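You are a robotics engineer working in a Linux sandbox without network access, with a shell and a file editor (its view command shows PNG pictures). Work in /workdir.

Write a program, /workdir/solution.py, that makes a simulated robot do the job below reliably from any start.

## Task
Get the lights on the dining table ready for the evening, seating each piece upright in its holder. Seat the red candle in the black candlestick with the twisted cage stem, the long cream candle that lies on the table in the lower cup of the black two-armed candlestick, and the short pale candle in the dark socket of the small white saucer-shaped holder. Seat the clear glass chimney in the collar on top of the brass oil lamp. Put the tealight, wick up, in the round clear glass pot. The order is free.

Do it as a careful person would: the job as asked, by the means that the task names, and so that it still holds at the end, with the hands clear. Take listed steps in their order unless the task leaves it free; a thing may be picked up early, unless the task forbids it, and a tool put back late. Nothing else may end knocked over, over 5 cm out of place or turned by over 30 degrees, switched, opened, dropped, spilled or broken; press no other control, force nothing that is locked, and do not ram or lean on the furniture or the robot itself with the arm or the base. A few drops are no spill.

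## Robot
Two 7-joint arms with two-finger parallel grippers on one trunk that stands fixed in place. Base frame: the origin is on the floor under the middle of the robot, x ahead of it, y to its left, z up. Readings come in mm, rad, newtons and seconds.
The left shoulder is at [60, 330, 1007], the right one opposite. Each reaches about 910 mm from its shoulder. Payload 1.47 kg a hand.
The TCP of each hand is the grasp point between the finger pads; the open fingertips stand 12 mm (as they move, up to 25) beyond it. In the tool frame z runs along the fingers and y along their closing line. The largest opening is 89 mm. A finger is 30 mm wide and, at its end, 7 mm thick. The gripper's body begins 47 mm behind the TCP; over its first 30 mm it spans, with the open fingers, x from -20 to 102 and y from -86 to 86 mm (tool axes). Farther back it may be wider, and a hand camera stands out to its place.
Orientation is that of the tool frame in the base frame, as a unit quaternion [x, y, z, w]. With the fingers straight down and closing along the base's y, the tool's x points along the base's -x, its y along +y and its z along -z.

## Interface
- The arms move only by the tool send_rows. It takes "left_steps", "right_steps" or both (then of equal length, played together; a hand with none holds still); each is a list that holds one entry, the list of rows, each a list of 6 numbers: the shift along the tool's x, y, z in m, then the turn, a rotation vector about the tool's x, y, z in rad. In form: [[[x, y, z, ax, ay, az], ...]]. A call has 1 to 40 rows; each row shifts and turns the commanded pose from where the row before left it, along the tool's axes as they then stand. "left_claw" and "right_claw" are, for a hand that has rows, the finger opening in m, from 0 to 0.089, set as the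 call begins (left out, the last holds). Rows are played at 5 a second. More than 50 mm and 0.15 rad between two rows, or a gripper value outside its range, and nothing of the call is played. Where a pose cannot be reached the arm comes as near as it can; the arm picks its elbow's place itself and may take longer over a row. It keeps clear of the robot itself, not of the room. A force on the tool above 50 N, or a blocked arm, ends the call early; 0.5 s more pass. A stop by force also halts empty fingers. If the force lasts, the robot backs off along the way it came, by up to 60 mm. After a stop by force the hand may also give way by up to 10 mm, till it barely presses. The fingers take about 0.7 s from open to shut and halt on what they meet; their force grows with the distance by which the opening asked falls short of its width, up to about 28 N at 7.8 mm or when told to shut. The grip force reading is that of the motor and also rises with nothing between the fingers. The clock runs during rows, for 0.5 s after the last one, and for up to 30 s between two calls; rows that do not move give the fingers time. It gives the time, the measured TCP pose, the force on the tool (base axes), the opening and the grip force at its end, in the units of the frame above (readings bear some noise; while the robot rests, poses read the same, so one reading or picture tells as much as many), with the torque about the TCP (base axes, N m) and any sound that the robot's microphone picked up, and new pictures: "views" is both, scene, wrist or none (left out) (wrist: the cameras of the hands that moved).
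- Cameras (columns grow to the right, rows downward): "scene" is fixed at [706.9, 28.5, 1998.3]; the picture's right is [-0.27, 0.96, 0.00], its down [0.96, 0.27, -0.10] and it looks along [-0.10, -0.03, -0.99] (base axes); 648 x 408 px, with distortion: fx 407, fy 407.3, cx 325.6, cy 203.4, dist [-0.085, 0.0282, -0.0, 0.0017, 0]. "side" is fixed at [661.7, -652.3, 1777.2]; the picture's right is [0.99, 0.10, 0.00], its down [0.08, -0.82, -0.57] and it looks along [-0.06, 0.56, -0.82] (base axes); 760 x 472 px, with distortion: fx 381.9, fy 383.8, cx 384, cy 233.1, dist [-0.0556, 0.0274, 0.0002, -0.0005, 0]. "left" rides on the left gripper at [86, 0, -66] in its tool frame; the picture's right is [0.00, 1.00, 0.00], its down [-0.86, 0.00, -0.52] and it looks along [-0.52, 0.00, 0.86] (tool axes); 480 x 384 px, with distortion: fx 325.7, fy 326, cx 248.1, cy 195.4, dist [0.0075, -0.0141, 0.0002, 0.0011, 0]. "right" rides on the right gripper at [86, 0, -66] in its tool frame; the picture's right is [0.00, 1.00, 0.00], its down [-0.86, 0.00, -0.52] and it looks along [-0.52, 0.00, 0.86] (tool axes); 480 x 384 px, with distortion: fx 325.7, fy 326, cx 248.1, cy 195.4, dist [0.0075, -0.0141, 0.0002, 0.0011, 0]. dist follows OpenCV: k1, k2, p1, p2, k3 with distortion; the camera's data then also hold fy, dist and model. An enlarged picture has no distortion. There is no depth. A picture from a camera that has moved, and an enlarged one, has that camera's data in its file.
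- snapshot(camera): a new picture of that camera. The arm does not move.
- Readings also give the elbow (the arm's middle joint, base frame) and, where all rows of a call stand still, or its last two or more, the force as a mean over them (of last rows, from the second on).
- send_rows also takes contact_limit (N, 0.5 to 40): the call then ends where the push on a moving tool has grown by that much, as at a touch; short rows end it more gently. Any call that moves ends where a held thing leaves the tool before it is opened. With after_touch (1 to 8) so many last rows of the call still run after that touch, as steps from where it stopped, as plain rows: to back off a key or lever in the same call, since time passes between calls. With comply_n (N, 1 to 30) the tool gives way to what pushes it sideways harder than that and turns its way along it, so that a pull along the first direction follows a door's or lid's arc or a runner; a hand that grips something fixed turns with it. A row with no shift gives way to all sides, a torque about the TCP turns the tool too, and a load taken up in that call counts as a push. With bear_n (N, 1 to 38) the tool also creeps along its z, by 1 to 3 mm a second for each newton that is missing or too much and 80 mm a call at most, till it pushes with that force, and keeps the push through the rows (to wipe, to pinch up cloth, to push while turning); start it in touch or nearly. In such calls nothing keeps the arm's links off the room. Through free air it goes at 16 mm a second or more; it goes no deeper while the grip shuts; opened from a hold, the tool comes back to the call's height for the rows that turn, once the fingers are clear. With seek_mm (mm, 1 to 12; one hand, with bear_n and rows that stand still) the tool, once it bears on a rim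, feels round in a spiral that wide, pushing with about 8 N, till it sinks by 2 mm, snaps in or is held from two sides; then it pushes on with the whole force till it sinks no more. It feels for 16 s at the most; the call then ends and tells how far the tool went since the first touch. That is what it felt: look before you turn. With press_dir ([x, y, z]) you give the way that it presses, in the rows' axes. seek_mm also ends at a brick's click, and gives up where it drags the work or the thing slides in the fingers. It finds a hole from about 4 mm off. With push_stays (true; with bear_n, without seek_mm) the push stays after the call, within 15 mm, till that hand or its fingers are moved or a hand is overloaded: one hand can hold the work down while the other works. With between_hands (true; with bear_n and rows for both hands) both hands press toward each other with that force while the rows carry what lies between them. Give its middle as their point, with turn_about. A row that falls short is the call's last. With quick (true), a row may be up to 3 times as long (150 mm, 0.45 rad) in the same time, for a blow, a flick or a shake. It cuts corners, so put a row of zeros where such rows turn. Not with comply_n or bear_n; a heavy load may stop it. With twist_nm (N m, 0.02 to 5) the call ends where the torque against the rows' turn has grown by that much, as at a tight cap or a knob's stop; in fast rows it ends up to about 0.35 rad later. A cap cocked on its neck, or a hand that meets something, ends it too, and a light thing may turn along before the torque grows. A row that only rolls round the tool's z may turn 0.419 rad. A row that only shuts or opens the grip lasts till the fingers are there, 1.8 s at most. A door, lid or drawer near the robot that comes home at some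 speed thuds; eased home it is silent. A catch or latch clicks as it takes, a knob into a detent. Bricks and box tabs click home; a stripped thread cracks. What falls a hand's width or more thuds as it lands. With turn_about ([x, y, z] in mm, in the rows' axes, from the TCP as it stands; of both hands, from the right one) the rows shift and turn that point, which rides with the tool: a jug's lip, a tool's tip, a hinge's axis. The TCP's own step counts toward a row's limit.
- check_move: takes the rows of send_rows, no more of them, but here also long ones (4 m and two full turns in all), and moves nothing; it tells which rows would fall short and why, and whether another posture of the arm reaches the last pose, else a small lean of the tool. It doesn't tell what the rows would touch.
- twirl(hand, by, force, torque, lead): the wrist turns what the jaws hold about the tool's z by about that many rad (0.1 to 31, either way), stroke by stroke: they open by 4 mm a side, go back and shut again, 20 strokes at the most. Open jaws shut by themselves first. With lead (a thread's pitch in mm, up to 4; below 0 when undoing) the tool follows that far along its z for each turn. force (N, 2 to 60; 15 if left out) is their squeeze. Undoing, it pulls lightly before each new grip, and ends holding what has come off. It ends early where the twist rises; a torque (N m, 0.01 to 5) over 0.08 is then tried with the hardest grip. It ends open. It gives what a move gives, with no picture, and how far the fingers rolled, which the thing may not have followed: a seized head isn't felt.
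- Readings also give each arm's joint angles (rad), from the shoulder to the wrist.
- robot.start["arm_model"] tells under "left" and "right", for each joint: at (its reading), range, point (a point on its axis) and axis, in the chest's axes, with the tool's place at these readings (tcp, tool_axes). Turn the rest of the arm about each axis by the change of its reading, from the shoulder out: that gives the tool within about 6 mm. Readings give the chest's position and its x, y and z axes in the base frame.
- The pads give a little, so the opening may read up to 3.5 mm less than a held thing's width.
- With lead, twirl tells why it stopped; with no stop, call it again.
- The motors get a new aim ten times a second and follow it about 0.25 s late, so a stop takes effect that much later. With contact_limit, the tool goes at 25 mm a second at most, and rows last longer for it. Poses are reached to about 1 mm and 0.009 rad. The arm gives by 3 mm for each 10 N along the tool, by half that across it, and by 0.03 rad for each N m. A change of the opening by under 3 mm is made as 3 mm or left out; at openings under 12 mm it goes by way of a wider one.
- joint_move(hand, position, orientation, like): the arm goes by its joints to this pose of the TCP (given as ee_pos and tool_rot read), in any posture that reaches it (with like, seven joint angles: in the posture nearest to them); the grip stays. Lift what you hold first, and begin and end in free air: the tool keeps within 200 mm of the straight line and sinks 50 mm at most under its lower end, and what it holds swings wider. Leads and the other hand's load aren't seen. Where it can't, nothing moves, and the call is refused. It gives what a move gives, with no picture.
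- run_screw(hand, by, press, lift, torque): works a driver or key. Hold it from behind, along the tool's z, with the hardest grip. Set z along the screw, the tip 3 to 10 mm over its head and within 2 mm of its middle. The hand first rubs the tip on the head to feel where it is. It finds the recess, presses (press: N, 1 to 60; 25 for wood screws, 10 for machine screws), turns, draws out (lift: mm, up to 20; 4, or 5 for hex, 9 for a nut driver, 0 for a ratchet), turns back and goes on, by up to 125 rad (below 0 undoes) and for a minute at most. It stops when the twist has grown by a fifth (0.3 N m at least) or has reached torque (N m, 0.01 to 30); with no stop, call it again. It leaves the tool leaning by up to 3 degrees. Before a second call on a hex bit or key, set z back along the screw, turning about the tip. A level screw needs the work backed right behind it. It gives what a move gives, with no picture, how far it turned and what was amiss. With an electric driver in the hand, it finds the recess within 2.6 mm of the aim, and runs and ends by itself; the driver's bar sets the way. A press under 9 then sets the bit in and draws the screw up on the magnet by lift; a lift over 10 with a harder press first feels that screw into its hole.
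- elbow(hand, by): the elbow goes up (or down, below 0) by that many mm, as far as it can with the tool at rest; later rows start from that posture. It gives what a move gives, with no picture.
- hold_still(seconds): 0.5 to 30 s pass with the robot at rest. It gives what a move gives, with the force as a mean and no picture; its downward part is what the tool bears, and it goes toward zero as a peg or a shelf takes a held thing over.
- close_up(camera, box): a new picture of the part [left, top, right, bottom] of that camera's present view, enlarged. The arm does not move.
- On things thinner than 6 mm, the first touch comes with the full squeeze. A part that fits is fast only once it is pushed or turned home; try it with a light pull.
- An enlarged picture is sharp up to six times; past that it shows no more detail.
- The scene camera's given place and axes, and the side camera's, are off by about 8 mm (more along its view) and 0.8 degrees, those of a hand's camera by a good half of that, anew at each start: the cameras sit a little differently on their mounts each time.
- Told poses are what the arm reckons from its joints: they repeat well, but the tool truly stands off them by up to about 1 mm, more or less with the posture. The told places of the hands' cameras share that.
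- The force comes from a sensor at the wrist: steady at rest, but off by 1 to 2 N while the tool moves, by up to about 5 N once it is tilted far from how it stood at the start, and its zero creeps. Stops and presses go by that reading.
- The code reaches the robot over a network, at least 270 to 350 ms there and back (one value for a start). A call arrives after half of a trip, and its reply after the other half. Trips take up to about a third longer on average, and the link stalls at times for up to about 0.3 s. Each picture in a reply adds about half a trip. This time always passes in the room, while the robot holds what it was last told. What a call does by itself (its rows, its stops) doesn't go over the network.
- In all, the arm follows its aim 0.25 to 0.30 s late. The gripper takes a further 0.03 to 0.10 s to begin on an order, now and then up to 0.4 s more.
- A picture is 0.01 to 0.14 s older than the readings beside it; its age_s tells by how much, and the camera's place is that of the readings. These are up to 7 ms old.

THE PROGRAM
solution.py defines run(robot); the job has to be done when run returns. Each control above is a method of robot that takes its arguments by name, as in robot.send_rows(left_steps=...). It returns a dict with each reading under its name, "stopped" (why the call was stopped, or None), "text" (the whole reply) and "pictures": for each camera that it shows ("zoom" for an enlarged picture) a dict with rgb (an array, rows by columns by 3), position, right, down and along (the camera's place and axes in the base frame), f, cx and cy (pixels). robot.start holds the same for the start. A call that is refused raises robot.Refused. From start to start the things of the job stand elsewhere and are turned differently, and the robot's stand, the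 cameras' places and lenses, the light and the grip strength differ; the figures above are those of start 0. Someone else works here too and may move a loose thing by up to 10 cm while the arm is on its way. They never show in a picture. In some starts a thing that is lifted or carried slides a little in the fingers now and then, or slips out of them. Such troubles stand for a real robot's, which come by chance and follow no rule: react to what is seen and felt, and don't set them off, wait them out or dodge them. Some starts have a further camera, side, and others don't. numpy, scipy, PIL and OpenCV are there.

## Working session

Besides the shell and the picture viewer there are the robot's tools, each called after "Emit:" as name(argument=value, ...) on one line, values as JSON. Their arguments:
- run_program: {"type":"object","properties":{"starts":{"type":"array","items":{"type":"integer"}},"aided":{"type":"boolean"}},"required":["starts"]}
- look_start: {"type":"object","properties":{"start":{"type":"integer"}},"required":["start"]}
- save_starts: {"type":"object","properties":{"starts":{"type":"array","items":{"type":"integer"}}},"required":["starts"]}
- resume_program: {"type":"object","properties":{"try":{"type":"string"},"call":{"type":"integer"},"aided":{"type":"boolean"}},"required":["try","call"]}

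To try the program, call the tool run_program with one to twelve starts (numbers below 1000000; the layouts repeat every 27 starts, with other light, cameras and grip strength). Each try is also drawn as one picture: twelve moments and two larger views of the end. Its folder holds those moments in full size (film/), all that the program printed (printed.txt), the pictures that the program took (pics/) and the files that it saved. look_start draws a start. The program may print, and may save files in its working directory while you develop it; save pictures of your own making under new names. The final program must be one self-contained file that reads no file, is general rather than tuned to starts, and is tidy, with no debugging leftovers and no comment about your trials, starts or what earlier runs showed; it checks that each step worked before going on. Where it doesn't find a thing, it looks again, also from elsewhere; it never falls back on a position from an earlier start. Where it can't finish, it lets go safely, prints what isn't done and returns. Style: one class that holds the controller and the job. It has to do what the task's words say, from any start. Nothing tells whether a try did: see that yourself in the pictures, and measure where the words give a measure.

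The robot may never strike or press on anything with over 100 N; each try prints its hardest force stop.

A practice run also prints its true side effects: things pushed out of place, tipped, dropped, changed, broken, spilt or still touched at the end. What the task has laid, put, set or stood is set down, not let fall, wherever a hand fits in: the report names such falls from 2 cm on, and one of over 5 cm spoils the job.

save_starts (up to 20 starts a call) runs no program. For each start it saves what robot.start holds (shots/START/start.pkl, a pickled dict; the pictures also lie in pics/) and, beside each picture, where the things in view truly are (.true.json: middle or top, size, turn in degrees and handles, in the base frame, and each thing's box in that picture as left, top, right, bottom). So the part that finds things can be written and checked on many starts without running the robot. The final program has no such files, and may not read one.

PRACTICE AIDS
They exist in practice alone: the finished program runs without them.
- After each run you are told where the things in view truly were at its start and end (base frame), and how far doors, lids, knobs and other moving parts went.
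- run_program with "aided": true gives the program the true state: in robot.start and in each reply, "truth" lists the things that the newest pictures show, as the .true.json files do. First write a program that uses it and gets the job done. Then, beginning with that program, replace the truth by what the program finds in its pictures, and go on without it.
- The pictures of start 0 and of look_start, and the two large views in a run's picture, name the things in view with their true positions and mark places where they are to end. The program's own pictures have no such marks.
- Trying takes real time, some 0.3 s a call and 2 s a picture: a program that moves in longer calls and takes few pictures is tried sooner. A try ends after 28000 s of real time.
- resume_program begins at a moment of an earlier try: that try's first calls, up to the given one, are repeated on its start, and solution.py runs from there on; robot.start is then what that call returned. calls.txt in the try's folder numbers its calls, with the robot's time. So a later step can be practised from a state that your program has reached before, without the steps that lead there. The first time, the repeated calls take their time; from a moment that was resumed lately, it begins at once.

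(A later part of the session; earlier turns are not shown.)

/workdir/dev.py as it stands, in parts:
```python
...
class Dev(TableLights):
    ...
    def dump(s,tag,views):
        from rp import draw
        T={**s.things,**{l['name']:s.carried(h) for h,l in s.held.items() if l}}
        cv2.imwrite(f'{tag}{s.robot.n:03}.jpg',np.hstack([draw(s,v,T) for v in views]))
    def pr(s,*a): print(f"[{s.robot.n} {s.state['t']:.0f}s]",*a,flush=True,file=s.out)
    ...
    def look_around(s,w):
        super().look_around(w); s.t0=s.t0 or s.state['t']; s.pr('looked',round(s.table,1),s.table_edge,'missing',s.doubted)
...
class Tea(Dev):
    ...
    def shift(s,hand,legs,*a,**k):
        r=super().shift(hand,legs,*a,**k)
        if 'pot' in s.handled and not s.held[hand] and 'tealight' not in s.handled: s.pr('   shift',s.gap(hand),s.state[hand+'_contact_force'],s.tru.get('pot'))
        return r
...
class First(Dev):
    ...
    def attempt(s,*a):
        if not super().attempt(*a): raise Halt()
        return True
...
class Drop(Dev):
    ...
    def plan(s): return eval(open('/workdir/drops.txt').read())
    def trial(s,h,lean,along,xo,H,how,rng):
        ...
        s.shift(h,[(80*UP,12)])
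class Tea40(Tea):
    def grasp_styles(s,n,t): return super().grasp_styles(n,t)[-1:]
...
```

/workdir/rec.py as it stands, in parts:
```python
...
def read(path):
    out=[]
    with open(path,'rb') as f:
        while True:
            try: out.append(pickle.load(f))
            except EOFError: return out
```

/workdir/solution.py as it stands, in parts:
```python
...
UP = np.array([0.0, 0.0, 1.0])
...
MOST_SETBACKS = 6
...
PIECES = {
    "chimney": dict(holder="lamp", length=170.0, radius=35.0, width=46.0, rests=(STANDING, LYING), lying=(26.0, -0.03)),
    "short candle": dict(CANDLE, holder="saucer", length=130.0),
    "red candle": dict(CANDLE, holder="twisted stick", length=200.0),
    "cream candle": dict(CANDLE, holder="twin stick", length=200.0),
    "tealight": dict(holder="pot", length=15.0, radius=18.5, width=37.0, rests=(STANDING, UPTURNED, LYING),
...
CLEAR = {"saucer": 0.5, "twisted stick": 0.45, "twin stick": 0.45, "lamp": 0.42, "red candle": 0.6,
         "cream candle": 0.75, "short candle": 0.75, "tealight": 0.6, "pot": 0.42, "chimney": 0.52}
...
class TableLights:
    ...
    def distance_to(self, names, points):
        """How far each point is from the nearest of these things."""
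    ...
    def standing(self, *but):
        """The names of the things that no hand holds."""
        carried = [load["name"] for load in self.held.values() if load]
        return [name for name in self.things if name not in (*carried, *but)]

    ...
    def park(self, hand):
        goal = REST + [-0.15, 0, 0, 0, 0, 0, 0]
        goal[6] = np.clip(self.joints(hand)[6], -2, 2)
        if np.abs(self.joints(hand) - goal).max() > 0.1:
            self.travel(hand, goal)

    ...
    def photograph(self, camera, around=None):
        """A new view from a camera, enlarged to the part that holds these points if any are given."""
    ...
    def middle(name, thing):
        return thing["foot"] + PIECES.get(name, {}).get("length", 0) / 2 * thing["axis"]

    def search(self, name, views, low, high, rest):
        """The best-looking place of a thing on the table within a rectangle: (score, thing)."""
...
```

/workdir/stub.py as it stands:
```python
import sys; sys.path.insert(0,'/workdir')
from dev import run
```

```bash
cd /workdir && cat src/1kin.py | sed -n 1,240p
```

```text
    # ---------------------------------------------------------------- kinematics

    def read_arm(self, hand):
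        model = self.state["arm_model"][hand]
        chest = np.array(self.state["chest position"])
        axes = np.array(self.state["chest axes"]).T
        return dict(at=np.array(model["at"]), range=np.array(model["range"]),
                    point=np.array(model["point"]) @ axes.T + chest,
                    axis=unit(np.array(model["axis"]) @ axes.T),
                    tcp=axes @ model["tcp"] + chest, tool=axes @ np.array(model["tool_axes"]).T)

    def forward(self, hand, joints):
        """TCP, tool axes, joint points and joint axes for rows of joint angles."""
        arm = self.arms[hand]
        joints = np.atleast_2d(joints)
        turn, shift = np.tile(np.eye(3), (len(joints), 1, 1)), np.zeros((len(joints), 3))
        points, axes = [], []
        for point, axis, angle in zip(arm["point"], arm["axis"], (joints - arm["at"]).T):
            points.append(turn @ point + shift)
            axes.append(turn @ axis)
            turn = turn @ turned(angle[:, None] * axis)
            shift = points[-1] - turn @ point
        return turn @ arm["tcp"] + shift, turn @ arm["tool"], np.stack(points, 1), np.stack(axes, 1)

    def inverse(self, hand, place, axes, seeds, steps=60):
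        """Joint angles for rows of poses, and for each a cost that is infinite where it is out of reach."""
        low, high = self.arms[hand]["range"].T
        joints = np.array(seeds, float)
        for step in range(steps + 1):
            tcp, tool, points, hinges = self.forward(hand, joints)
            twist = Rotation.from_matrix(axes @ tool.transpose(0, 2, 1)).as_rotvec()
            error = np.hstack([(place - tcp) / 300, twist])
            jacobian = np.concatenate([np.cross(hinges, tcp[:, None] - points) / 300, hinges], 2)
            square = jacobian.transpose(0, 2, 1) @ jacobian
            cramp = np.maximum(joints - high + 0.45, 0) - np.maximum(low + 0.45 - joints, 0)
            if step == steps:
                break
            drift = -0.6 * cramp - (joints - REST) * [0.02, 0.03, 0.02, 0, 0.01, 0, 0]
            drift *= step < steps - 10
            wanted = error - np.einsum("nij,ni->nj", jacobian, drift)
            change = drift + (jacobian @ np.linalg.solve(square + 1e-3 * np.eye(6), wanted[..., None]))[..., 0]
            change /= np.maximum(1, np.abs(change).max(1, keepdims=True) / 0.35)
            joints = np.clip(joints + change, low + 0.06, high - 0.06)
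        agility = np.sqrt(np.abs(np.linalg.eigvalsh(square)[:, 0]))
        cost = (12 * (cramp ** 2).sum(1) + 12 * np.maximum(0.2 - agility, 0)
                + ((joints - REST) ** 2) @ [0.08, 0.15, 0.08, 0, 0.05, 0, 0])
        return joints, np.where((np.linalg.norm(error, axis=1) < 2e-3) & (agility > 0.04), cost, np.inf)

    def joints(self, hand):
        return np.array(self.state[hand + "_joint angles"])

    def pose(self, hand):
        """The tool's pose, made to agree with the place given with the hand's last picture."""
        offset, twist = self.bias[hand]
        return (self.state[hand + "_ee_pos"] + offset,
                twist @ Rotation.from_quat(self.state[hand + "_tool_rot"]).as_matrix())

    def gap(self, hand):
        return self.state[hand + "_finger_gap"]

    # ---------------------------------------------------------------- clearance

    def arm_spheres(self, hand, joints, gap, load):
        """Spheres round the arm, the gripper and its load; the first few are the fingertips."""
        tcp, tool, points, hinges = self.forward(hand, joints)
        tip, side, knuckle = fingertip(gap), gap / 2, 46 + 0.35 * gap
        half = [(8, side + 5, tip - 8, 9), (-8, side + 5, tip - 8, 9), (0, side + 6, tip - 24, 16),
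                (0, side + 10, tip - 42, 16), (0, knuckle, -38 - 0.33 * gap, 14), (0, 28, -72, 28),
                (0, 14, -105, 40)]
        local = [(x, s * y, z, r) for x, y, z, r in half for s in (1, -1)]
        local += [(0, 0, -72, 28), (0, 0, -145, 43), (0, 0, -190, 45), (0, 0, -240, 52),
                  (95, 0, -95, 22), (62, 0, -118, 14), (-48, 0, -111, 28)]
        if load is not None:
            piece = PIECES[load["name"]]
            radius = piece["radius"]
            for along in np.linspace(min(radius, piece["length"] / 2) - load["sag"], piece["length"] - radius / 2, 9):
                slim = load["name"] == "chimney" and along > 80
                local.append((*(load["foot"] + along * load["axis"]), 21 if slim else radius + 1))
        local = np.array(local)
        centres = [tcp[:, None] + local[:, :3] @ tool.transpose(0, 2, 1)]
        radii = list(local[:, 3])
        shoulder, elbow, wrist = points[:, 1], points[:, 3], points[:, 5]
        forearm = hinges[:, 4] * np.sign(((wrist - elbow) * hinges[:, 4]).sum(1, keepdims=True))
        links = [(wrist + s * 35 * hinges[:, 5], 56) for s in (1, -1)]
        links += [(wrist - back * forearm, 60) for back in (70, 140, 210, 280)]
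        links += [(elbow + s * 35 * hinges[:, 3], 66) for s in (1, -1)]
        links += [(shoulder + part * (elbow - shoulder), 70) for part in (0, 0.35, 0.7)]
        centres.append(np.stack([centre for centre, _ in links], 1))
        return np.concatenate(centres, 1), np.array(radii + [radius for _, radius in links])

    def cylinders(self, name):
        """Upright cylinders (x, y, radius, bottom, top) that enclose a thing."""
        foot, axis = self.things[name]["foot"], self.things[name]["axis"]
        if name in HOLDERS:
            parts = [(foot, *part) for part in HOLDERS[name]["bulk"]]
            if name == "twin stick":
                way = self.things[name]["way"]
                parts += [(foot + TWIN_FOOT * way, 69, 0, 100), (foot + TWIN_HIGH * way, 18, 25, 425),
                          (foot + TWIN_HIGH * way, 44, 425, 455)]
        elif axis[2] > 0.999:
            parts = [(foot, PIECES[name]["radius"] + 1, 0, PIECES[name]["length"] + 8)]
        else:
            radius = PIECES[name]["radius"]
            parts = [(foot + along * axis, radius + 2, -radius, radius)
                     for along in np.linspace(5, PIECES[name]["length"], 12)]
        return [(at[0], at[1], radius, at[2] + bottom, at[2] + top) for at, radius, bottom, top in parts]

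    def room_boxes(self):
        """The table, the robot's trunk, the chairs' backs and the ends of the table, which are kept out of."""
        edge, top = self.table_edge, self.table
        return np.array([[(edge, -2000, top - 120), (2000, 2000, top)],
                         [(-160, -490, 0), (190, 490, 760)],
                         [(-170, -50, 0), (-40, 50, 2000)],
                         [(edge - 180, 440, 0), (edge - 15, 2000, top + 160)],
                         [(edge - 180, -2000, 0), (edge - 15, -620, top + 160)],
                         [(900, -2000, 0), (2000, -600, 2000)],
                         *([] if self.things else UNSEEN)], float)

    def distance_to(self, names, points):
        """How far each point is from the nearest of these things."""
        parts = [part for name in names for part in self.cylinders(name)]
        if not parts:
            return np.full(points.shape[:-1], np.inf)
        x, y, radius, bottom, top = np.array(parts).T
        beside = np.hypot(points[..., :1] - x, points[..., 1:2] - y) - radius
        beyond = np.maximum(bottom - points[..., 2:], points[..., 2:] - top)
        return np.hypot(np.maximum(beside, 0), np.maximum(beyond, 0)).min(-1)

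    def standing(self, *but):
        """The names of the things that no hand holds."""
        carried = [load["name"] for load in self.held.values() if load]
        return [name for name in self.things if name not in (*carried, *but)]

    def clearance(self, hand, joints, gap=None, load="held", skip=None, touch=None):
        """For rows of joint angles, the least distance of arm and load from anything else.

        The thing named by skip does not count; the fingers and the load may meet the one named by touch.
        """
        load = self.held[hand] if isinstance(load, str) else load
        centres, radii = self.arm_spheres(hand, joints, self.gap(hand) if gap is None else gap, load)
        working = np.r_[0:8, 21:len(radii) - 11]
        boxes = self.room_boxes()
        outside = np.maximum(boxes[:, 0] - centres[:, :, None], centres[:, :, None] - boxes[:, 1])
        distance = np.linalg.norm(np.maximum(outside, 0), axis=3)
        if touch:
            distance[:, working, 0] = np.inf
        names = self.standing(skip, touch, load and load["name"])
        distance = np.minimum(distance.min(2), self.distance_to(names, centres))
        if touch in self.things and touch != skip:
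            touched = self.distance_to([touch], centres)
            touched[:, working] = np.inf
            distance = np.minimum(distance, touched)
        other = OTHER[hand]
        theirs, their_radii = self.arm_spheres(other, self.joints(other), self.gap(other), self.held[other])
        between = np.linalg.norm(centres[:, :, None] - theirs[0, 8:], axis=3) - their_radii[8:] - 20
        distance = np.minimum(distance, between.min(2)) - radii
        own = np.linalg.norm(centres[:, :-11, None] - centres[:, None, -8:], axis=3) - radii[-8:] - radii[:-11, None]
        own[:, 15:18, :3] = np.inf
        return np.minimum(distance.min(1), own.min((1, 2)) + 15)

    def postures(self, hand, poses, near=None, **room):
        """For each pose the best joint angles, preferably near the given ones, and their cost."""
        near = self.joints(hand) if near is None else near
        seeds = [near] + [(swing, 0.1, -0.6 * swing, 1.6, 0, 1.0, roll)
                          for swing in (-0.7, 0.7) for roll in (-2.4, 0, 2.4)]
        count = len(seeds)
        place = np.repeat([pose[0] for pose in poses], count, 0)
        axes = np.repeat([pose[1] for pose in poses], count, 0)
        joints, cost = self.inverse(hand, place, axes, np.tile(seeds, (len(poses), 1)))
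        free = np.full(len(joints), -np.inf)
        reached = np.isfinite(cost)
        if reached.any():
            free[reached] = self.clearance(hand, joints[reached], **room)
        cost = np.where(free > 2, cost + np.maximum(25 - free, 0) * 0.08, np.inf)
        cost += 0.25 * np.linalg.norm((joints - near) * JOINT_WEIGHT, axis=1)
        best = cost.reshape(-1, count).argmin(1) + count * np.arange(len(poses))
        return joints[best], cost[best]

    def line_is_free(self, hand, joints, start, end, margin=2.0, **room):
        """Whether the tool can go straight from one pose to another, beginning near these joint angles."""
        parts = np.linspace(0, 1, int(np.linalg.norm(end[0] - start[0]) / 15) + 2)
        twist = Rotation.from_matrix(start[1].T @ end[1]).as_rotvec()
        place = start[0] + parts[:, None] * (end[0] - start[0])
        axes = start[1] @ turned(parts[:, None] * twist)
        path, cost = self.inverse(hand, place, axes, np.tile(joints, (len(parts), 1)), steps=20)
        return bool(np.isfinite(cost).all() and np.abs(np.diff(path, axis=0)).max() < 0.4
                    and self.clearance(hand, path, **room).min() > margin)

    def find_path(self, hand, goal, margin, over_table):
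        """Joint-space waypoints to the goal through a small random road map, or None."""
        start, load = self.joints(hand), self.held[hand]
        ends = np.array([start, goal])
        end_room = self.clearance(hand, ends)

        def allowed(joints):
            away = np.linalg.norm((joints[:, None] - ends) * JOINT_WEIGHT, axis=2)
            good = self.clearance(hand, joints) > np.minimum(margin, (end_room - 3 + 40 * away).min(1))
            if load and over_table:
                tcp, tool = self.forward(hand, np.vstack([ends, joints]))[:2]
                middle = tcp + tool @ (load["foot"] + load["axis"] * PIECES[load["name"]]["length"] / 2)
                rise = (tool @ load["axis"])[:, 2]
                good &= middle[2:, 0] > min(self.table_edge + 40, middle[:2, 0].min() - 8)
                good &= middle[2:, 2] < middle[:2, 2].max() + 70
                good &= rise[2:] > rise[:2].min() - 0.12
            return good

        def passable(a, b):
            joints = np.linspace(a, b, int(np.abs((b - a) * JOINT_WEIGHT).max() / 0.025) + 3)
            tcp = self.forward(hand, joints)[0]
            bow = np.linalg.norm(tcp - np.linspace(tcp[0], tcp[-1], len(tcp)), axis=1).max()
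            return bow < 150 and tcp[:, 2].min() > min(tcp[0, 2], tcp[-1, 2]) - 35 and allowed(joints[1:-1]).all()

        if passable(start, goal):
            return [goal]
        low, high = self.arms[hand]["range"].T
        count = 400
        nodes = start + self.random.uniform(-0.05, 1.05, (count, 1)).clip(0, 1) * (goal - start)
        nodes += self.random.uniform(0, 1, (count, 1)) ** 3 * (REST - nodes) * [1, 1, 1, 1, 0.5, 0.5, 0]
        nodes += self.random.normal(size=(count, 7)) * self.random.uniform(0.03, 0.35, (count, 1))
        nodes = np.clip(nodes, low + 0.15, high - 0.15)
        nodes = np.vstack([ends, nodes[allowed(nodes)][:150]])
        length = np.linalg.norm((nodes[:, None] - nodes) * JOINT_WEIGHT, axis=2)
        length = length + 0.15 * length ** 2 + 0.25
        checked = set()
        for _ in range(500):
            total, before = dijkstra(length, indices=0, return_predecessors=True)
            if not np.isfinite(total[1]):
                break
            route = [1]
            while route[0] != 0:
                route.insert(0, before[route[0]])
            for a, b in zip(route, route[1:]):
                if (a, b) not in checked and not passable(nodes[a], nodes[b]):
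                    length[a, b] = length[b, a] = 0
                    break
                checked.add((a, b))
            else:
                return list(nodes[route[1:]])
        return None
```

```bash
cd /workdir && echo "[(lean,along,-11,12,how) for _ in range(7) for lean,along in ((44,7),(68,5),(68,2)) for how in (('w',8),('w',30),('w',3),('two',8,3.5))]" > drops.txt; cat > dstat.py <<'E'
import sys,re,collections,numpy as np
D=collections.defaultdict(list)
for f in sys.argv[1:]:
    for l in open(f):
        m=re.search(r'DROP (.*) \| gap (\S+) h (\S+) tilt0 (\S+) ahead (\S+) side (\S+) yaw (\S+) tilt (\S+)',l)
        if m: D[m[1]].append([float(x) for x in m.groups()[1:]])
for k,v in D.items():
    v=np.array(v); print(f"{k:28} n {len(v):2} tips {int((v[:,6]>10).sum())} rms ahead {np.sqrt((v[:,3]**2).mean()):4.1f} side {np.sqrt((v[:,4]**2).mean()):4.1f} |",' '.join(f'{x:.0f}' for x in v[:,4]))
E
echo Drop > mode.txt; cp stub.py solution.py
```

```text
(no output)
```

Emit:
run_program(starts=[140], aided=true)

```text
start 140: the program ran to its end; ended at 1188 s after 726 calls; force stops 0; side effects: none; picture: runs/037_start140/film.png
truly, at the start (base frame, mm): spare candle middle [580.0, -20.0, 770.0], turned 180.0 degrees; twisted candlestick socket top [860.0, 300.0, 995.0], turned 180.0 degrees; spare candle middle [660.0, -100.0, 770.0], turned 180.0 degrees; twin candlestick low socket top [834.0, 118.0, 1006.0], turned 180.0 degrees; candle middle [590.0, 345.0, 770.0], turned 180.0 degrees; chamberstick socket top [710.0, 240.0, 772.0], turned 120.0 degrees; lamp chimney middle [557.0, 147.0, 845.0], turned -148.0 degrees; lamp gallery top [740.0, 0.0, 900.0], turned 180.0 degrees; tealight middle [715.0, -338.0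, 767.0], turned 68.0 degrees; glass pot top [860.0, -372.0, 768.0], turned 170.0 degrees
truly, at the end (base frame, mm): spare candle middle [580.0, -20.0, 770.0], turned 180.0 degrees; twisted candlestick socket top [860.0, 300.0, 995.0], turned 180.0 degrees; spare candle middle [660.0, -100.0, 770.0], turned 180.0 degrees; twin candlestick low socket top [834.0, 118.0, 1006.0], turned 180.0 degrees; candle middle [590.0, 345.0, 770.0], turned 180.0 degrees; chamberstick socket top [710.0, 240.0, 772.0], turned 120.0 degrees; lamp chimney middle [557.0, 147.0, 845.0], turned -148.0 degrees; lamp gallery top [740.0, 0.0, 900.0], turned 180.0 degrees; tealight middle [714.0, -338.0, 767.0], turned 127.0 degrees; glass pot top [860.0, -372.0, 768.0], turned 170.0 degrees; glass pot middle [860.0, -372.0, 805.0], turned 170.0 degrees; oil lamp middle [740.0, 0.0, 841.0], turned 180.0 degrees; lamp wick wheel middle [740.0, 52.0, 888.0], turned to 0.0 degrees (shut 0.0, open 90.0); twin candlestick middle [872.0, 85.0, 985.0], turned 180.0 degrees
truly, parts that move: lamp wick wheel turns from 0 (shut) to 90 (open) degrees: 0 at the start, 0 to 0 on the way, 0 at the end
```

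```bash
cd /workdir && cp solution_v34.py solution.py; d=$(ls -d runs/*_start140 | tail -1); python3 dstat.py $d/dev.txt; grep -c missed $d/dev.txt; grep DROP $d/dev.txt | head -24 | cut -c1-120
```

```text
44 7 -11 12 w_8              n  7 tips 0 rms ahead  2.0 side  2.3 | -0 -4 -3 1 -2 -0 -2
44 7 -11 12 w_30             n  7 tips 0 rms ahead  1.1 side  3.6 | 5 1 6 2 4 2 -2
44 7 -11 12 w_3              n  7 tips 0 rms ahead  2.7 side  1.9 | -2 -0 2 -2 3 -1 -2
44 7 -11 12 two_8_3.5        n  7 tips 0 rms ahead  0.9 side  2.5 | 0 5 -3 -2 -2 0 -1
68 5 -11 12 w_8              n  7 tips 0 rms ahead  2.6 side  2.8 | 4 -2 -0 3 -3 0 -4
68 5 -11 12 w_30             n  7 tips 0 rms ahead  1.7 side  2.6 | 3 1 -4 2 2 -1 3
68 5 -11 12 w_3              n  7 tips 0 rms ahead  1.8 side  1.8 | -3 -2 1 -0 2 -2 -1
68 5 -11 12 two_8_3.5        n  7 tips 0 rms ahead  1.8 side  3.1 | -2 4 4 -1 -5 0 2
68 2 -11 12 w_8              n  7 tips 0 rms ahead  1.2 side  2.3 | 1 -3 2 -3 2 -1 3
68 2 -11 12 w_30             n  7 tips 0 rms ahead  1.5 side  3.4 | 1 0 2 -5 5 -5 1
68 2 -11 12 w_3              n  7 tips 0 rms ahead  1.7 side  1.3 | 0 1 2 1 0 2 -2
68 2 -11 12 two_8_3.5        n  7 tips 0 rms ahead  0.6 side  2.3 | 0 0 1 4 -1 -4 0
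0
[40 98s] DROP 44 7 -11 12 w_8 | gap 36.4 h 12 tilt0 0 ahead 3.0 side -0.4 yaw -7 tilt 0
[48 110s] DROP 44 7 -11 12 w_30 | gap 36.1 h 12 tilt0 0 ahead 1.3 side 4.9 yaw -3 tilt 0
[56 123s] DROP 44 7 -11 12 w_3 | gap 36.7 h 13 tilt0 0 ahead 1.5 side -2.4 yaw 0 tilt 0
[65 136s] DROP 44 7 -11 12 two_8_3.5 | gap 36.4 h 13 tilt0 0 ahead 0.0 side 0.0 yaw 4 tilt 0
[73 150s] DROP 68 5 -11 12 w_8 | gap 36.1 h 12 tilt0 0 ahead 4.0 side 4.3 yaw 5 tilt 0
[81 165s] DROP 68 5 -11 12 w_30 | gap 36.1 h 12 tilt0 0 ahead 0.7 side 2.9 yaw -3 tilt 0
[89 177s] DROP 68 5 -11 12 w_3 | gap 36.4 h 13 tilt0 0 ahead 2.7 side -3.2 yaw -9 tilt 0
[98 191s] DROP 68 5 -11 12 two_8_3.5 | gap 36.1 h 12 tilt0 0 ahead -1.9 side -2.1 yaw 6 tilt 0
[106 204s] DROP 68 2 -11 12 w_8 | gap 36.1 h 11 tilt0 0 ahead 1.1 side 0.9 yaw 0 tilt 0
[114 217s] DROP 68 2 -11 12 w_30 | gap 36.1 h 11 tilt0 0 ahead -0.3 side 1.0 yaw 4 tilt 0
[122 230s] DROP 68 2 -11 12 w_3 | gap 36.7 h 11 tilt0 0 ahead 1.0 side 0.1 yaw 0 tilt 0
[131 244s] DROP 68 2 -11 12 two_8_3.5 | gap 36.4 h 12 tilt0 0 ahead 0.0 side 0.0 yaw 4 tilt 0
[139 257s] DROP 44 7 -11 12 w_8 | gap 36.4 h 13 tilt0 0 ahead -0.2 side -4.0 yaw 1 tilt 0
[147 270s] DROP 44 7 -11 12 w_30 | gap 36.4 h 13 tilt0 0 ahead 1.0 side 1.0 yaw 5 tilt 0
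[155 284s] DROP 44 7 -11 12 w_3 | gap 36.4 h 12 tilt0 0 ahead -1.0 side -0.1 yaw -1 tilt 0
[164 298s] DROP 44 7 -11 12 two_8_3.5 | gap 36.1 h 12 tilt0 0 ahead 1.8 side 5.1 yaw 1 tilt 0
[172 311s] DROP 68 5 -11 12 w_8 | gap 36.1 h 12 tilt0 0 ahead 1.9 side -2.1 yaw 3 tilt 0
[180 324s] DROP 68 5 -11 12 w_30 | gap 36.4 h 12 tilt0 0 ahead -1.2 side 0.7 yaw 6 tilt 0
[188 336s] DROP 68 5 -11 12 w_3 | gap 36.4 h 12 tilt0 0 ahead 1.0 side -2.0 yaw -1 tilt 0
[197 351s] DROP 68 5 -11 12 two_8_3.5 | gap 36.1 h 12 tilt0 0 ahead -1.1 side 3.9 yaw 11 tilt 0
[205 364s] DROP 68 2 -11 12 w_8 | gap 36.1 h 10 tilt0 0 ahead 1.1 side -3.0 yaw 4 tilt 0
[213 376s] DROP 68 2 -11 12 w_30 | gap 36.7 h 11 tilt0 0 ahead 0.0 side 0.0 yaw 0 tilt 0
[221 388s] DROP 68 2 -11 12 w_3 | gap 36.1 h 12 tilt0 0 ahead -2.0 side 1.0 yaw -5 tilt 0
[230 402s] DROP 68 2 -11 12 two_8_3.5 | gap 36.1 h 11 tilt0 0 ahead 1.0 side 0.1 yaw 1 tilt 0
```

```bash
cd /workdir; cat rec.py replay.py off.py; cat src/3a_view.py; ls runs/036_start177 runs/037_start140; ls -la runs/*/log.pkl | awk '{print $5,$9}' | tail -8; ls shots/0 shots/0/pics
```

```text
import pickle
class Rec:
    """Wraps the robot and logs all calls."""
    def __init__(s,r): s._r=r; s.start=r.start; s.Refused=r.Refused; s._f=open('log.pkl','wb'); pickle.dump(('start',{},r.start),s._f); s._f.flush(); s.n=0
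    def __getattr__(s,n):
        def f(**kw):
            try: rep=getattr(s._r,n)(**kw)
            except s._r.Refused as e:
                pickle.dump((n,kw,str(e)),s._f); s._f.flush(); s.n+=1; raise
            s.n+=1; pickle.dump((n,kw,rep),s._f); s._f.flush(); return rep
        return f
def read(path):
    out=[]
    with open(path,'rb') as f:
        while True:
            try: out.append(pickle.load(f))
            except EOFError: return out
"""Replays a logged try through the current code as long as the calls agree; stops at a call number."""
import sys,pickle,numpy as np,cv2,glob,os
from rec import read
from rp import rundir
class Stop(BaseException): pass
class Replay:
    Refused=ValueError
    def __init__(s,L,upto): s.L=L; s.start=L[0][2]; s.n=0; s.upto=upto
    def __getattr__(s,n):
        def f(**kw):
            if s.n>=s.upto or s.n+1>=len(s.L): raise Stop()
            s.n+=1; m,k,r=s.L[s.n]
            if m!=n: print('diverged at',s.n,m,n); raise Stop()
            if not isinstance(r,dict): raise ValueError(r)
            return r
        return f
KEYS=('things','held','mounts','bias','table','table_edge','seated','setbacks','doubted')
def load(run):
    from off import Fake
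    import core
    d=rundir(run); L=read(d+'/log.pkl'); S=dict(read(d+'/states.pkl'))
    def at(i):
        """the job as it was just after call i"""
        j=core.TableLights(Fake(L[0][2]))
        for n,k,r in L[1:i+1]:
            if isinstance(r,dict): j.state.update(r)
        for k,v in pickle.loads(S[i]).items(): setattr(j,k,v)
        for l in j.held.values():
            if l: l.setdefault('sag',0.)
        return j
    def view(i):
        j=at(i); v=j.make_view(L[i][1]['camera'],list(L[i][2]['pictures'].values())[0]); v['i']=i
        if v['camera'] in core.HANDS: j.note_bias(v) if hasattr(j,'note_bias') else None
        return v
    return L,at,view
if __name__=='__main__':
    import dev
    d=rundir(sys.argv[1]); L=read(d+'/log.pkl'); os.chdir(d); dev.Dev.dump=lambda *a:None
    try: dev.Dev(Replay(L,int(sys.argv[2]))).run()
    except Stop: pass
import pickle,numpy as np,time,sys
from tab import truth
import core
from core import *
NAMES={'twisted candlestick socket':'twisted stick','twin candlestick low socket':'twin stick','candle':'short candle','chamberstick socket':'saucer','lamp chimney':'chimney','lamp gallery':'lamp','tealight':'tealight','glass pot':'pot'}
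def things_from(T):
    out={}; sp=sorted([t for t in T if t['name']=='spare candle'],key=lambda t:t['centre'][0])
    for t in T:
        n=NAMES.get(t['name']) or (('red candle' if t is sp[0] else 'cream candle') if t['name']=='spare candle' else None)
        if n is None or (n=='pot' and 'top' not in t): continue
        if 'top' in t: out[n]=dict(foot=np.array([*t['top'][:2],760.]),axis=UP.copy())
        else:
            a=np.array([0,1.,0]) if t['tilt']>45 else UP.copy()
            out[n]=dict(foot=np.array(t['centre'])-a*PIECES[n]['length']/2,axis=a)
            if t['tilt']<45: out[n]['foot'][2]=760
    if 'twin stick' in out: out['twin stick']['way']=unit([40,-36,0])
    return out
class Fake:
    Refused=ValueError
    def __init__(s,st): s.start=st
def job(i):
    s,T=truth(i); j=TableLights(Fake(s)); j.things=things_from(list(T.values())); j.table_edge=j.things['lamp']['foot'][0]-240
    for h in HANDS: j.state[h+'_joint angles']=REST+[-.15,0,0,0,0,0,0]
    return j
if __name__=='__main__':
  for i in map(int,sys.argv[1:]):
    j=job(i); print('start',i)
    for n in PIECES:
        t=time.time(); p=j.plan_job(n)
        if p:
            s=j.plan_seating(p[1],j.load_in(n,j.grasp(n,p[2])),p[3])
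            print(f'  {n:13}',round(p[0],2),p[1],np.degrees(p[2][0]).round(),p[2][1],np.degrees(p[2][2]).round(),p[3].round(1),'|',round(s[0],2),np.degrees(s[1]).round(),s[2].round(1),round(time.time()-t,1))
        else: print('  ',n,None,round(time.time()-t,1))
        j.things[n]=dict(foot=j.seat_of(n),axis=UP.copy())
    # ---------------------------------------------------------------- pictures

    def make_view(self, camera, picture):
        """A picture with its lens, its told place and the pixels that the robot itself hides."""
        left, _, right = np.linalg.svd(np.column_stack([picture[key] for key in ("right", "down", "along")]))
        rgb = cv2.GaussianBlur(picture["rgb"].astype(np.float32), (0, 0), 0.7)
        view = dict(camera=camera, told=(np.array(picture["position"], float), left @ right), rgb=rgb,
                    focal=np.array([picture["f"], picture.get("fy", picture["f"])]),
                    centre=np.array([picture["cx"], picture["cy"]]), dist=picture.get("dist", np.zeros(5)),
                    log=np.log(rgb + 6), hidden=np.zeros(rgb.shape[:2], np.uint8),
                    loads={load["name"]: self.carried(hand) for hand, load in self.held.items() if load})
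        view = self.corrected(view, self.mounts[camera])
        for hand in HANDS:
            if hand == camera:
                self.hide_fingers(view, hand)
                continue
            centres, radii = self.arm_spheres(hand, self.joints(hand), self.gap(hand), None)
            for centre, radius in zip(centres[0], radii):
                if (centre - view["at"]) @ view["axes"][:, 2] > 2 * radius:
                    self.paint(view, view["hidden"], centre + 1.15 * radius * self.ring(12) @ view["axes"].T)
        return view

    @staticmethod
    def corrected(view, mount):
        """The view with the camera shifted and turned from its told place, along its own axes."""
        at, axes = view["told"]
        return dict(view, at=at + axes @ mount[:3], axes=axes @ turned(mount[3:]))

    @staticmethod
    def tool_of(view):
        at, axes = view["told"]
        axes = axes @ LENS_AXES.T
        return at - axes @ LENS, axes

    @staticmethod
    def ring(count):
        angles = np.arange(count) * 2 * np.pi / count
        return np.column_stack([np.cos(angles), np.sin(angles), np.zeros(count)])

    @staticmethod
    def project(view, points):
        local = (points - view["at"]) @ view["axes"]
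        flat = local[..., :2] / np.maximum(local[..., 2:], 5)
        if np.any(view["dist"]):
            k1, k2, p1, p2 = view["dist"][:4]
            square = np.minimum((flat ** 2).sum(-1, keepdims=True), 1.5)
            flat = flat * (1 + k1 * square + k2 * square ** 2 + 2 * flat.clip(-2, 2) @ [[p2], [p1]]) + square * [p2, p1]
        return flat * view["focal"] + view["centre"]

    def paint(self, view, mask, points):
        """Mark the convex hull of these points in a mask."""
        points = points[(points - view["at"]) @ view["axes"][:, 2] > 10]
        if len(points) > 2:
            pixels = self.project(view, points).clip(-3000, 3000).round().astype(np.int32)
            cv2.fillConvexPoly(mask, cv2.convexHull(pixels), 1)

    def hide_fingers(self, view, hand):
        tcp, axes = self.tool_of(view)
        side, tip = self.gap(hand) / 2, fingertip(self.gap(hand))
        for sign in (1, -1):
            for ends in (((tip + 1.5, 9), (tip - 40, 15)), ((tip - 30, 24), (tip - 62, 48))):
                corners = [(x, sign * (side + y), z) for z, thick in ends for x in (-17, 17) for y in (-1, thick)]
                self.paint(view, view["hidden"], tcp + np.array(corners) @ axes.T)

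    def photograph(self, camera, around=None):
        """A new view from a camera, enlarged to the part that holds these points if any are given."""
        if around is None:
            picture = self.call("snapshot", camera=camera)["pictures"][camera]
        else:
            whole = self.lenses[camera]
            if camera in HANDS:
                tcp, axes = self.pose(camera)
                whole = self.corrected(dict(whole, told=(tcp + axes @ LENS, axes @ LENS_AXES)), self.mounts[camera])
            size = np.array(whole["rgb"].shape[1::-1])
            pixels = self.project(whole, np.array(around)).clip(0, size)
            half = np.maximum(np.ptp(pixels, axis=0) / 2, size / 10)
            middle = ((pixels.min(0) + pixels.max(0)) / 2).clip(half, size - half)
            box = [int(edge) for edge in (*(middle - half), *(middle + half))]
            picture = self.call("close_up", camera=camera, box=box)["pictures"]["zoom"]
        view = self.make_view(camera, picture)
        if camera in HANDS:
            tcp, axes = self.tool_of(view)
            twist = Rotation.from_matrix(axes) * Rotation.from_quat(self.state[camera + "_tool_rot"]).inv()
            self.bias[camera] = (tcp - self.state[camera + "_ee_pos"], twist.as_matrix())
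        return view

    @staticmethod
    def sample(image, pixels):
        """The image's values at an array of pixel places."""
        flat = pixels.reshape(-1, 2).astype(np.float32)
        padded = np.resize(flat, (len(flat) // 1024 + 1, 1024, 2))
        values = cv2.remap(image, padded, None, cv2.INTER_LINEAR, borderMode=cv2.BORDER_CONSTANT)
        return values.reshape(-1, *image.shape[2:])[:len(flat)].reshape(pixels.shape[:-1] + image.shape[2:])

    def table_points(self, low, high, step):
        x, y = np.meshgrid(np.arange(low[0], high[0], step), np.arange(low[1], high[1], step), indexing="ij")
        return np.stack([x, y, np.full(x.shape, self.table)], -1)

runs/036_start177:
calls.txt
dev.txt
film.png
printed.txt
solution.py
states.pkl

runs/037_start140:
calls.txt
dev.txt
film
film.png
log.pkl
pics
printed.txt
solution.py
states.pkl
19448455 runs/029_start22/log.pkl
19454776 runs/029_start25/log.pkl
19452908 runs/029_start7/log.pkl
17831402 runs/031_start125/log.pkl
32465762 runs/032_start1000/log.pkl
14542794 runs/032_start1001/log.pkl
32468384 runs/032_start1002/log.pkl
13630702 runs/037_start140/log.pkl
shots/0:
pics
start.pkl

shots/0/pics:
000_left.json
000_left.png
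000_left.true.json
000_right.json
000_right.png
000_right.true.json
000_scene.json
000_scene.png
000_scene.true.json
000_side.json
000_side.png
000_side.true.json
```

```bash
cd /workdir && python3 - <<'E'
s=open('dev.py').read()
s=s.replace('class Tea40(Tea):','''class Toss(Drop):
    """Seats the long pieces, then lets the tealight fall on the table again and again and rights it by the real code."""
    def survey(s,shift):
        V=super().survey(shift)
        if 'tealight' in s.handled:
            pickle.dump(dict(views=[{**{k:x for k,x in v.items() if k!='log'},'rgb':v['rgb'].round().astype(np.uint8)} for v in V],tru=dict(s.tru),
                state={k:getattr(s,k) for k in ('things','held','mounts','bias','table','table_edge','seated','setbacks','doubted','handled')}),open(f'surv{s.robot.n:04}.pkl','wb'))
        return V
    def find(s,n,views,around=None,hand=None):
        r=super().find(n,views,around,hand)
        if around is None and n in s.handled: s.pr('  find',n,round(r[0],2),r[1] and (s.middle(n,r[1]),r[1]['axis']),s.tru[n])
        return r
    def run(s):
        s.robot._f=open('/dev/null','wb')
        s.look_around(CLEAR); n='tealight'
        for name in list(PIECES)[:4]:
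            for _ in range(12):
                if name not in s.seated: s.attempt(s.step,name)
        h='right'; rng=np.random.default_rng(int(abs(s.tru[n][0][1]))); s.far=True; s.park('left'); s.park(h); s.photograph('scene'); s.handled.add(n)
        for args in s.plan():
            if s.tru[n][1]>10:
                s.shift(h,[(80*UP,12)]); s.things.pop(n); s.doubted.add(n); s.setbacks[n]=0
                while s.setbacks[n]<MOST_SETBACKS:
                    if not s.attempt(s.step,n): s.setbacks[n]+=1
                    if s.tru[n][1]<10 and not any(s.held.values()): break
                else: s.pr('RECOVERY FAILED',s.tru[n]); return
                s.pr('RECOVERED',s.setbacks[n]); s.park('left'); s.photograph('scene'); s.far=True
            s.things[n]=dict(foot=np.array([*s.tru[n][0][:2],s.table]),axis=UP,way=UP); s.t0=1e9
            for _ in range(100):
                s.home=np.array([rng.uniform(s.table_edge+70,800),rng.uniform(-470,-200),767])
                if s.distance_to(s.standing(n),np.linspace(s.home,s.tru[n][0],8)[:-1]+20*UP).min()>75: break
            else: s.home=s.tru[n][0]+[-1,0,0]
            try: s.trial(h,*args,rng)
            except RuntimeError as e: s.pr('trial',e); return
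        s.shift(h,[(80*UP,12)])
class Tea40(Tea):''')
open('dev.py','w').write(s)
E
echo "[(52,5,-11,34,how) for _ in range(12) for how in (('w',3.3),('w',8))]" > drops.txt; echo Toss > mode.txt; cp stub.py solution.py
```

```text
(no output)
```

Emit:
run_program(starts=[177,1001,1015,1008], aided=true)

```text
start 177: the program ran to its end; ended at 686 s after 335 calls; force stops 0; side effects: tealight tipped; picture: runs/038_start177/film.png
truly, at the start (base frame, mm): spare candle middle [580.0, -120.0, 770.0], turned 180.0 degrees; twisted candlestick socket top [860.0, 200.0, 995.0], turned 180.0 degrees; spare candle middle [660.0, -200.0, 770.0], turned 180.0 degrees; twin candlestick low socket top [834.0, 18.0, 1006.0], turned 180.0 degrees; candle middle [590.0, 245.0, 770.0], turned 180.0 degrees; chamberstick socket top [710.0, 140.0, 772.0], turned 120.0 degrees; lamp chimney middle [588.0, 71.0, 845.0], turned -171.0 degrees; lamp gallery top [740.0, -100.0, 900.0], turned 180.0 degrees; tealight middle [646.0, -440.0, 767.0], turned 7.0 degrees; glass pot top [947.0, -209.0, 768.0], turned -5.0 degrees
truly, at the end (base frame, mm): spare candle middle [861.0, 201.0, 1095.0], turned 61.0 degrees; twisted candlestick socket top [860.0, 200.0, 995.0], turned 180.0 degrees; spare candle middle [834.0, 18.0, 1106.0], turned 58.0 degrees; twin candlestick low socket top [834.0, 18.0, 1006.0], turned 180.0 degrees; candle middle [711.0, 139.0, 837.0], turned 17.0 degrees; chamberstick socket top [710.0, 140.0, 772.0], turned 120.0 degrees; lamp chimney middle [740.0, -99.0, 985.0], turned 133.0 degrees; lamp gallery top [740.0, -100.0, 900.0], turned 180.0 degrees; tealight middle [704.0, -438.0, 779.0], turned 7.0 degrees; glass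 pot top [947.0, -209.0, 768.0], turned -5.0 degrees
truly, parts that move: lamp wick wheel turns from 0 (shut) to 90 (open) degrees: 0 at the start, 0 to 0 on the way, 0 at the end
Setback: not found: tealight

start 1001: the program ran to its end; ended at 1855 s after 863 calls; force stops 0; side effects: none; picture: runs/038_start1001/film.png
truly, at the start (base frame, mm): spare candle middle [580.0, -20.0, 770.0], turned 180.0 degrees; twisted candlestick socket top [860.0, 300.0, 995.0], turned 180.0 degrees; spare candle middle [660.0, -100.0, 770.0], turned 180.0 degrees; twin candlestick low socket top [834.0, 118.0, 1006.0], turned 180.0 degrees; candle middle [590.0, 345.0, 770.0], turned 180.0 degrees; chamberstick socket top [710.0, 240.0, 772.0], turned 120.0 degrees; lamp chimney middle [693.0, 115.0, 845.0], turned -134.0 degrees; lamp gallery top [740.0, 0.0, 900.0], turned 180.0 degrees; tealight middle [599.0, -286.0, 767.0], turned 178.0 degrees; glass pot top [801.0, -354.0, 768.0], turned 9.0 degrees
truly, at the end (base frame, mm): spare candle middle [860.0, 300.0, 1095.0], turned 72.0 degrees; twisted candlestick socket top [860.0, 300.0, 995.0], turned 180.0 degrees; spare candle middle [833.0, 118.0, 1106.0], turned 55.0 degrees; twin candlestick low socket top [834.0, 118.0, 1006.0], turned 180.0 degrees; candle middle [710.0, 240.0, 837.0], turned 26.0 degrees; chamberstick socket top [710.0, 240.0, 772.0], turned 120.0 degrees; lamp chimney middle [740.0, 0.0, 985.0], turned -103.0 degrees; lamp gallery top [740.0, 0.0, 900.0], turned 180.0 degrees; tealight middle [610.0, -167.0, 767.0], turned -79.0 degrees; glass pot top [801.0, -354.0, 768.0], turned 9.0 degrees; oil lamp middle [740.0, 0.0, 841.0], turned 180.0 degrees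; glass pot middle [801.0, -354.0, 805.0], turned 9.0 degrees; lamp wick wheel middle [740.0, 52.0, 888.0], turned to 0.0 degrees (shut 0.0, open 90.0); twin candlestick middle [872.0, 85.0, 985.0], turned 180.0 degrees
truly, parts that move: lamp wick wheel turns from 0 (shut) to 90 (open) degrees: 0 at the start, 0 to 0 on the way, 0 at the end
Setback: the tealight slipped out of the fingers

start 1015: the program ran to its end; ended at 656 s after 299 calls; force stops 0; side effects: tealight tipped; picture: runs/038_start1015/film.png
truly, at the start (base frame, mm): spare candle middle [580.0, -20.0, 770.0], turned 180.0 degrees; twisted candlestick socket top [860.0, 300.0, 995.0], turned 180.0 degrees; spare candle middle [660.0, -100.0, 770.0], turned 180.0 degrees; twin candlestick low socket top [834.0, 118.0, 1006.0], turned 180.0 degrees; candle middle [590.0, 345.0, 770.0], turned 180.0 degrees; chamberstick socket top [710.0, 240.0, 772.0], turned 120.0 degrees; lamp chimney middle [657.0, 99.0, 845.0], turned -10.0 degrees; lamp gallery top [740.0, 0.0, 900.0], turned 180.0 degrees; tealight middle [693.0, -382.0, 767.0], turned 24.0 degrees; glass pot top [811.0, -148.0, 768.0], turned 108.0 degrees
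truly, at the end (base frame, mm): spare candle middle [860.0, 299.0, 1095.0], turned 73.0 degrees; twisted candlestick socket top [860.0, 300.0, 995.0], turned 180.0 degrees; spare candle middle [835.0, 117.0, 1106.0], turned 58.0 degrees; twin candlestick low socket top [834.0, 118.0, 1006.0], turned 180.0 degrees; candle middle [710.0, 240.0, 837.0], turned 35.0 degrees; chamberstick socket top [710.0, 240.0, 772.0], turned 120.0 degrees; lamp chimney middle [741.0, 0.0, 985.0], turned 16.0 degrees; lamp gallery top [740.0, 0.0, 900.0], turned 180.0 degrees; tealight middle [689.0, -411.0, 779.0], turned 3.0 degrees; glass pot top [811.0, -148.0, 768.0], turned 108.0 degrees
truly, parts that move: lamp wick wheel turns from 0 (shut) to 90 (open) degrees: 0 at the start, 0 to 0 on the way, 0 at the end
Setback: not found: tealight

start 1008: the program ran to its end; ended at 1129 s after 498 calls; force stops 1, the hardest at 54 N; side effects: tealight tipped; picture: runs/038_start1008/film.png
truly, at the start (base frame, mm): spare candle middle [580.0, -70.0, 770.0], turned 180.0 degrees; twisted candlestick socket top [860.0, 250.0, 995.0], turned 180.0 degrees; spare candle middle [660.0, -150.0, 770.0], turned 180.0 degrees; twin candlestick low socket top [834.0, 68.0, 1006.0], turned 180.0 degrees; candle middle [590.0, 295.0, 770.0], turned 180.0 degrees; chamberstick socket top [710.0, 190.0, 772.0], turned 120.0 degrees; lamp chimney middle [660.0, 60.0, 845.0], turned 85.0 degrees; lamp gallery top [740.0, -50.0, 900.0], turned 180.0 degrees; tealight middle [646.0, -418.0, 767.0], turned 133.0 degrees; glass pot top [644.0, -317.0, 768.0], turned -178.0 degrees
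truly, at the end (base frame, mm): spare candle middle [860.0, 250.0, 1095.0], turned 68.0 degrees; twisted candlestick socket top [860.0, 250.0, 995.0], turned 180.0 degrees; spare candle middle [833.0, 67.0, 1106.0], turned 56.0 degrees; twin candlestick low socket top [834.0, 68.0, 1006.0], turned 180.0 degrees; candle middle [710.0, 191.0, 837.0], turned 30.0 degrees; chamberstick socket top [710.0, 190.0, 772.0], turned 120.0 degrees; lamp chimney middle [740.0, -50.0, 985.0], turned 112.0 degrees; lamp gallery top [740.0, -50.0, 900.0], turned 180.0 degrees; tealight middle [651.0, -490.0, 778.0], turned 111.0 degrees; glass pot top [654.0, -270.0, 768.0], turned 178.0 degrees
truly, parts that move: lamp wick wheel turns from 0 (shut) to 90 (open) degrees: 0 at the start, 0 to 0 on the way, 0 at the end
Setback: the tealight is no longer where it was
Setback: no hand can take the tealight and seat it
Setback: no hand can take the tealight and seat it
```

```bash
cd /workdir && cp solution_v34.py solution.py; python3 dstat.py runs/038_*/dev.txt; for d in runs/038_*; do echo == $d; grep -E "  find|RECOV|!!|trial|missed|take tealight" $d/dev.txt | cut -c1-200; done
```

```text
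52 5 -11 34 w_3.3            n 21 tips 5 rms ahead  9.0 side 16.0 | -18 12 10 -30 9 -11 3 -5 -2 4 -47 -1 4 0 -19 4 13 -22 -0 20 0
52 5 -11 34 w_8              n 19 tips 7 rms ahead  3.9 side 17.2 | 4 -2 -5 -14 -15 -13 -21 -6 -4 26 -14 24 0 -14 -47 -22 -6 -10 -6
== runs/038_start1001
[288 553s]   find tealight 0.84 (array([ 634.06, -299.48,  777.81]), array([-0.09,  1.  ,  0.  ])) (array([ 633., -300.,  778.]), 90, -176.0)
[290 553s] take tealight right 25.0 7.5 180.0 [ 0.24  0.62 -0.05  1.74 -0.52  0.91 -1.11]
[307 621s] RECOVERED 1
[356 700s]   find tealight 0.68 (array([ 633.28, -222.89,  777.81]), array([-0.15, -0.99,  0.  ])) (array([ 633., -223.,  778.]), 90, 173.0)
[358 700s] take tealight right 25.0 7.5 180.0 [ 0.09  0.57 -0.04  1.84  0.68  0.76  1.27]
[375 770s] RECOVERED 1
[415 838s]   find tealight 0.67 (array([ 614.26, -163.91,  777.81]), array([ 0.66, -0.75,  0.  ])) (array([ 612., -164.,  779.]), 90, -140.0)
[417 838s] take tealight right 25.0 7.5 180.0 [0.03 0.77 0.16 1.46 0.27 1.17 0.87]
[434 906s] RECOVERED 1
[482 988s]   find tealight 0.67 (array([ 622.85, -174.47,  777.81]), array([-0.52,  0.85,  0.  ])) (array([ 622., -174.,  779.]), 90, -150.0)
[484 988s] take tealight left 33.0 7.5 180.0 [0.55 0.9  0.21 1.47 0.16 0.24 2.61]
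[499 1049s] !! tealight the tealight slipped out of the fingers
[500 1050s] RECOVERED 2
[543 1125s]   find tealight 0.0 None (array([ 578., -331.,  779.]), 90, 168.0)
[569 1193s]   find tealight 0.0 None (array([ 578., -331.,  779.]), 90, 168.0)
[595 1264s]   find tealight 0.73 (array([ 579.99, -330.77,  777.81]), array([-0.2 , -0.98,  0.  ])) (array([ 578., -331.,  779.]), 90, 168.0)
[597 1264s] take tealight right 25.0 7.5 180.0 [-0.22  0.44  0.08  2.05  0.62  0.73  1.14]
[620 1341s] RECOVERED 1
[659 1404s]   find tealight 0.68 (array([ 580.67, -248.43,  777.81]), array([ 0.11, -0.99,  0.  ])) (array([ 577., -249.,  779.]), 90, -176.0)
[661 1404s] take tealight right 25.0 7.5 180.0 [-0.13  0.49  0.14  1.96  0.51  0.82  1.08]
[680 1478s] RECOVERED 1
[737 1569s]   find tealight 0.77 (array([ 607.74, -255.4 ,  777.81]), array([-0.54,  0.84,  0.  ])) (array([ 606., -256.,  779.]), 90, 33.0)
[739 1569s] take tealight left 33.0 7.5 180.0 [ 0.86  1.06 -0.08  1.17  0.42  0.38  2.64]
[757 1639s] RECOVERED 1
[823 1749s]   find tealight 0.72 (array([ 650.39, -226.69,  777.81]), array([ 0.04, -1.  ,  0.  ])) (array([ 649., -227.,  779.]), 90, -177.0)
[825 1749s] take tealight right 25.0 7.5 180.0 [ 0.07  0.67 -0.04  1.66  0.6   0.91  1.17]
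[844 1823s] RECOVERED 1
== runs/038_start1008
[199 421s] missed
[204 430s] missed
[267 537s]   find tealight 0.0 None (array([ 657., -415.,  779.]), 90, -4.0)
[293 609s]   find tealight 0.0 None (array([ 657., -415.,  779.]), 90, -4.0)
[319 679s]   find tealight 0.64 (array([ 656.06, -413.36,  778.43]), array([-0.11, -0.99,  0.  ])) (array([ 657., -415.,  779.]), 90, -4.0)
[321 679s] take tealight right 25.0 7.5 180.0 [-0.29  0.72  0.01  1.56  0.51  1.01  1.09]
[329 725s] take tealight right 25.0 7.5 180.0 [-0.15  0.52 -0.14  2.03  0.75  0.21  2.26]
[334 734s] !! tealight the tealight is no longer where it was
[363 787s]   find tealight 0.0 None (array([ 657., -415.,  779.]), 90, -4.0)
[389 860s]   find tealight 0.0 None (array([ 657., -415.,  779.]), 90, -4.0)
[415 931s]   find tealight 0.66 (array([ 657.95, -413.64,  778.43]), array([-0.07, -1.  ,  0.  ])) (array([ 657., -415.,  779.]), 90, -4.0)
[417 931s] take tealight right 25.0 7.5 180.0 [-0.29  0.74  0.01  1.53  0.5   1.04  1.06]
[437 1005s] RECOVERED 2
[494 1098s]   find tealight 0.61 (array([ 650.9 , -486.93,  778.43]), array([0.91, 0.41, 0.  ])) (array([ 651., -490.,  778.]), 90, 111.0)
[496 1098s] !! tealight no hand can take the tealight and seat it
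[498 1098s] !! tealight no hand can take the tealight and seat it
[498 1098s] RECOVERY FAILED (array([ 651., -490.,  778.]), 90, 111.0)
== runs/038_start1015
[247 506s]   find tealight 0.0 None (array([ 689., -411.,  779.]), 90, 3.0)
[273 581s]   find tealight 0.0 None (array([ 689., -411.,  779.]), 90, 3.0)
[299 654s]   find tealight 0.0 None (array([ 689., -411.,  779.]), 90, 3.0)
[299 654s] !! tealight not found: tealight
[299 654s] RECOVERY FAILED (array([ 689., -411.,  779.]), 90, 3.0)
== runs/038_start177
[283 545s]   find tealight 0.0 None (array([ 704., -438.,  779.]), 90, 7.0)
[309 614s]   find tealight 0.0 None (array([ 704., -438.,  779.]), 90, 7.0)
[335 685s]   find tealight 0.0 None (array([ 704., -438.,  779.]), 90, 7.0)
[335 685s] !! tealight not found: tealight
[335 685s] RECOVERY FAILED (array([ 704., -438.,  779.]), 90, 7.0)
```

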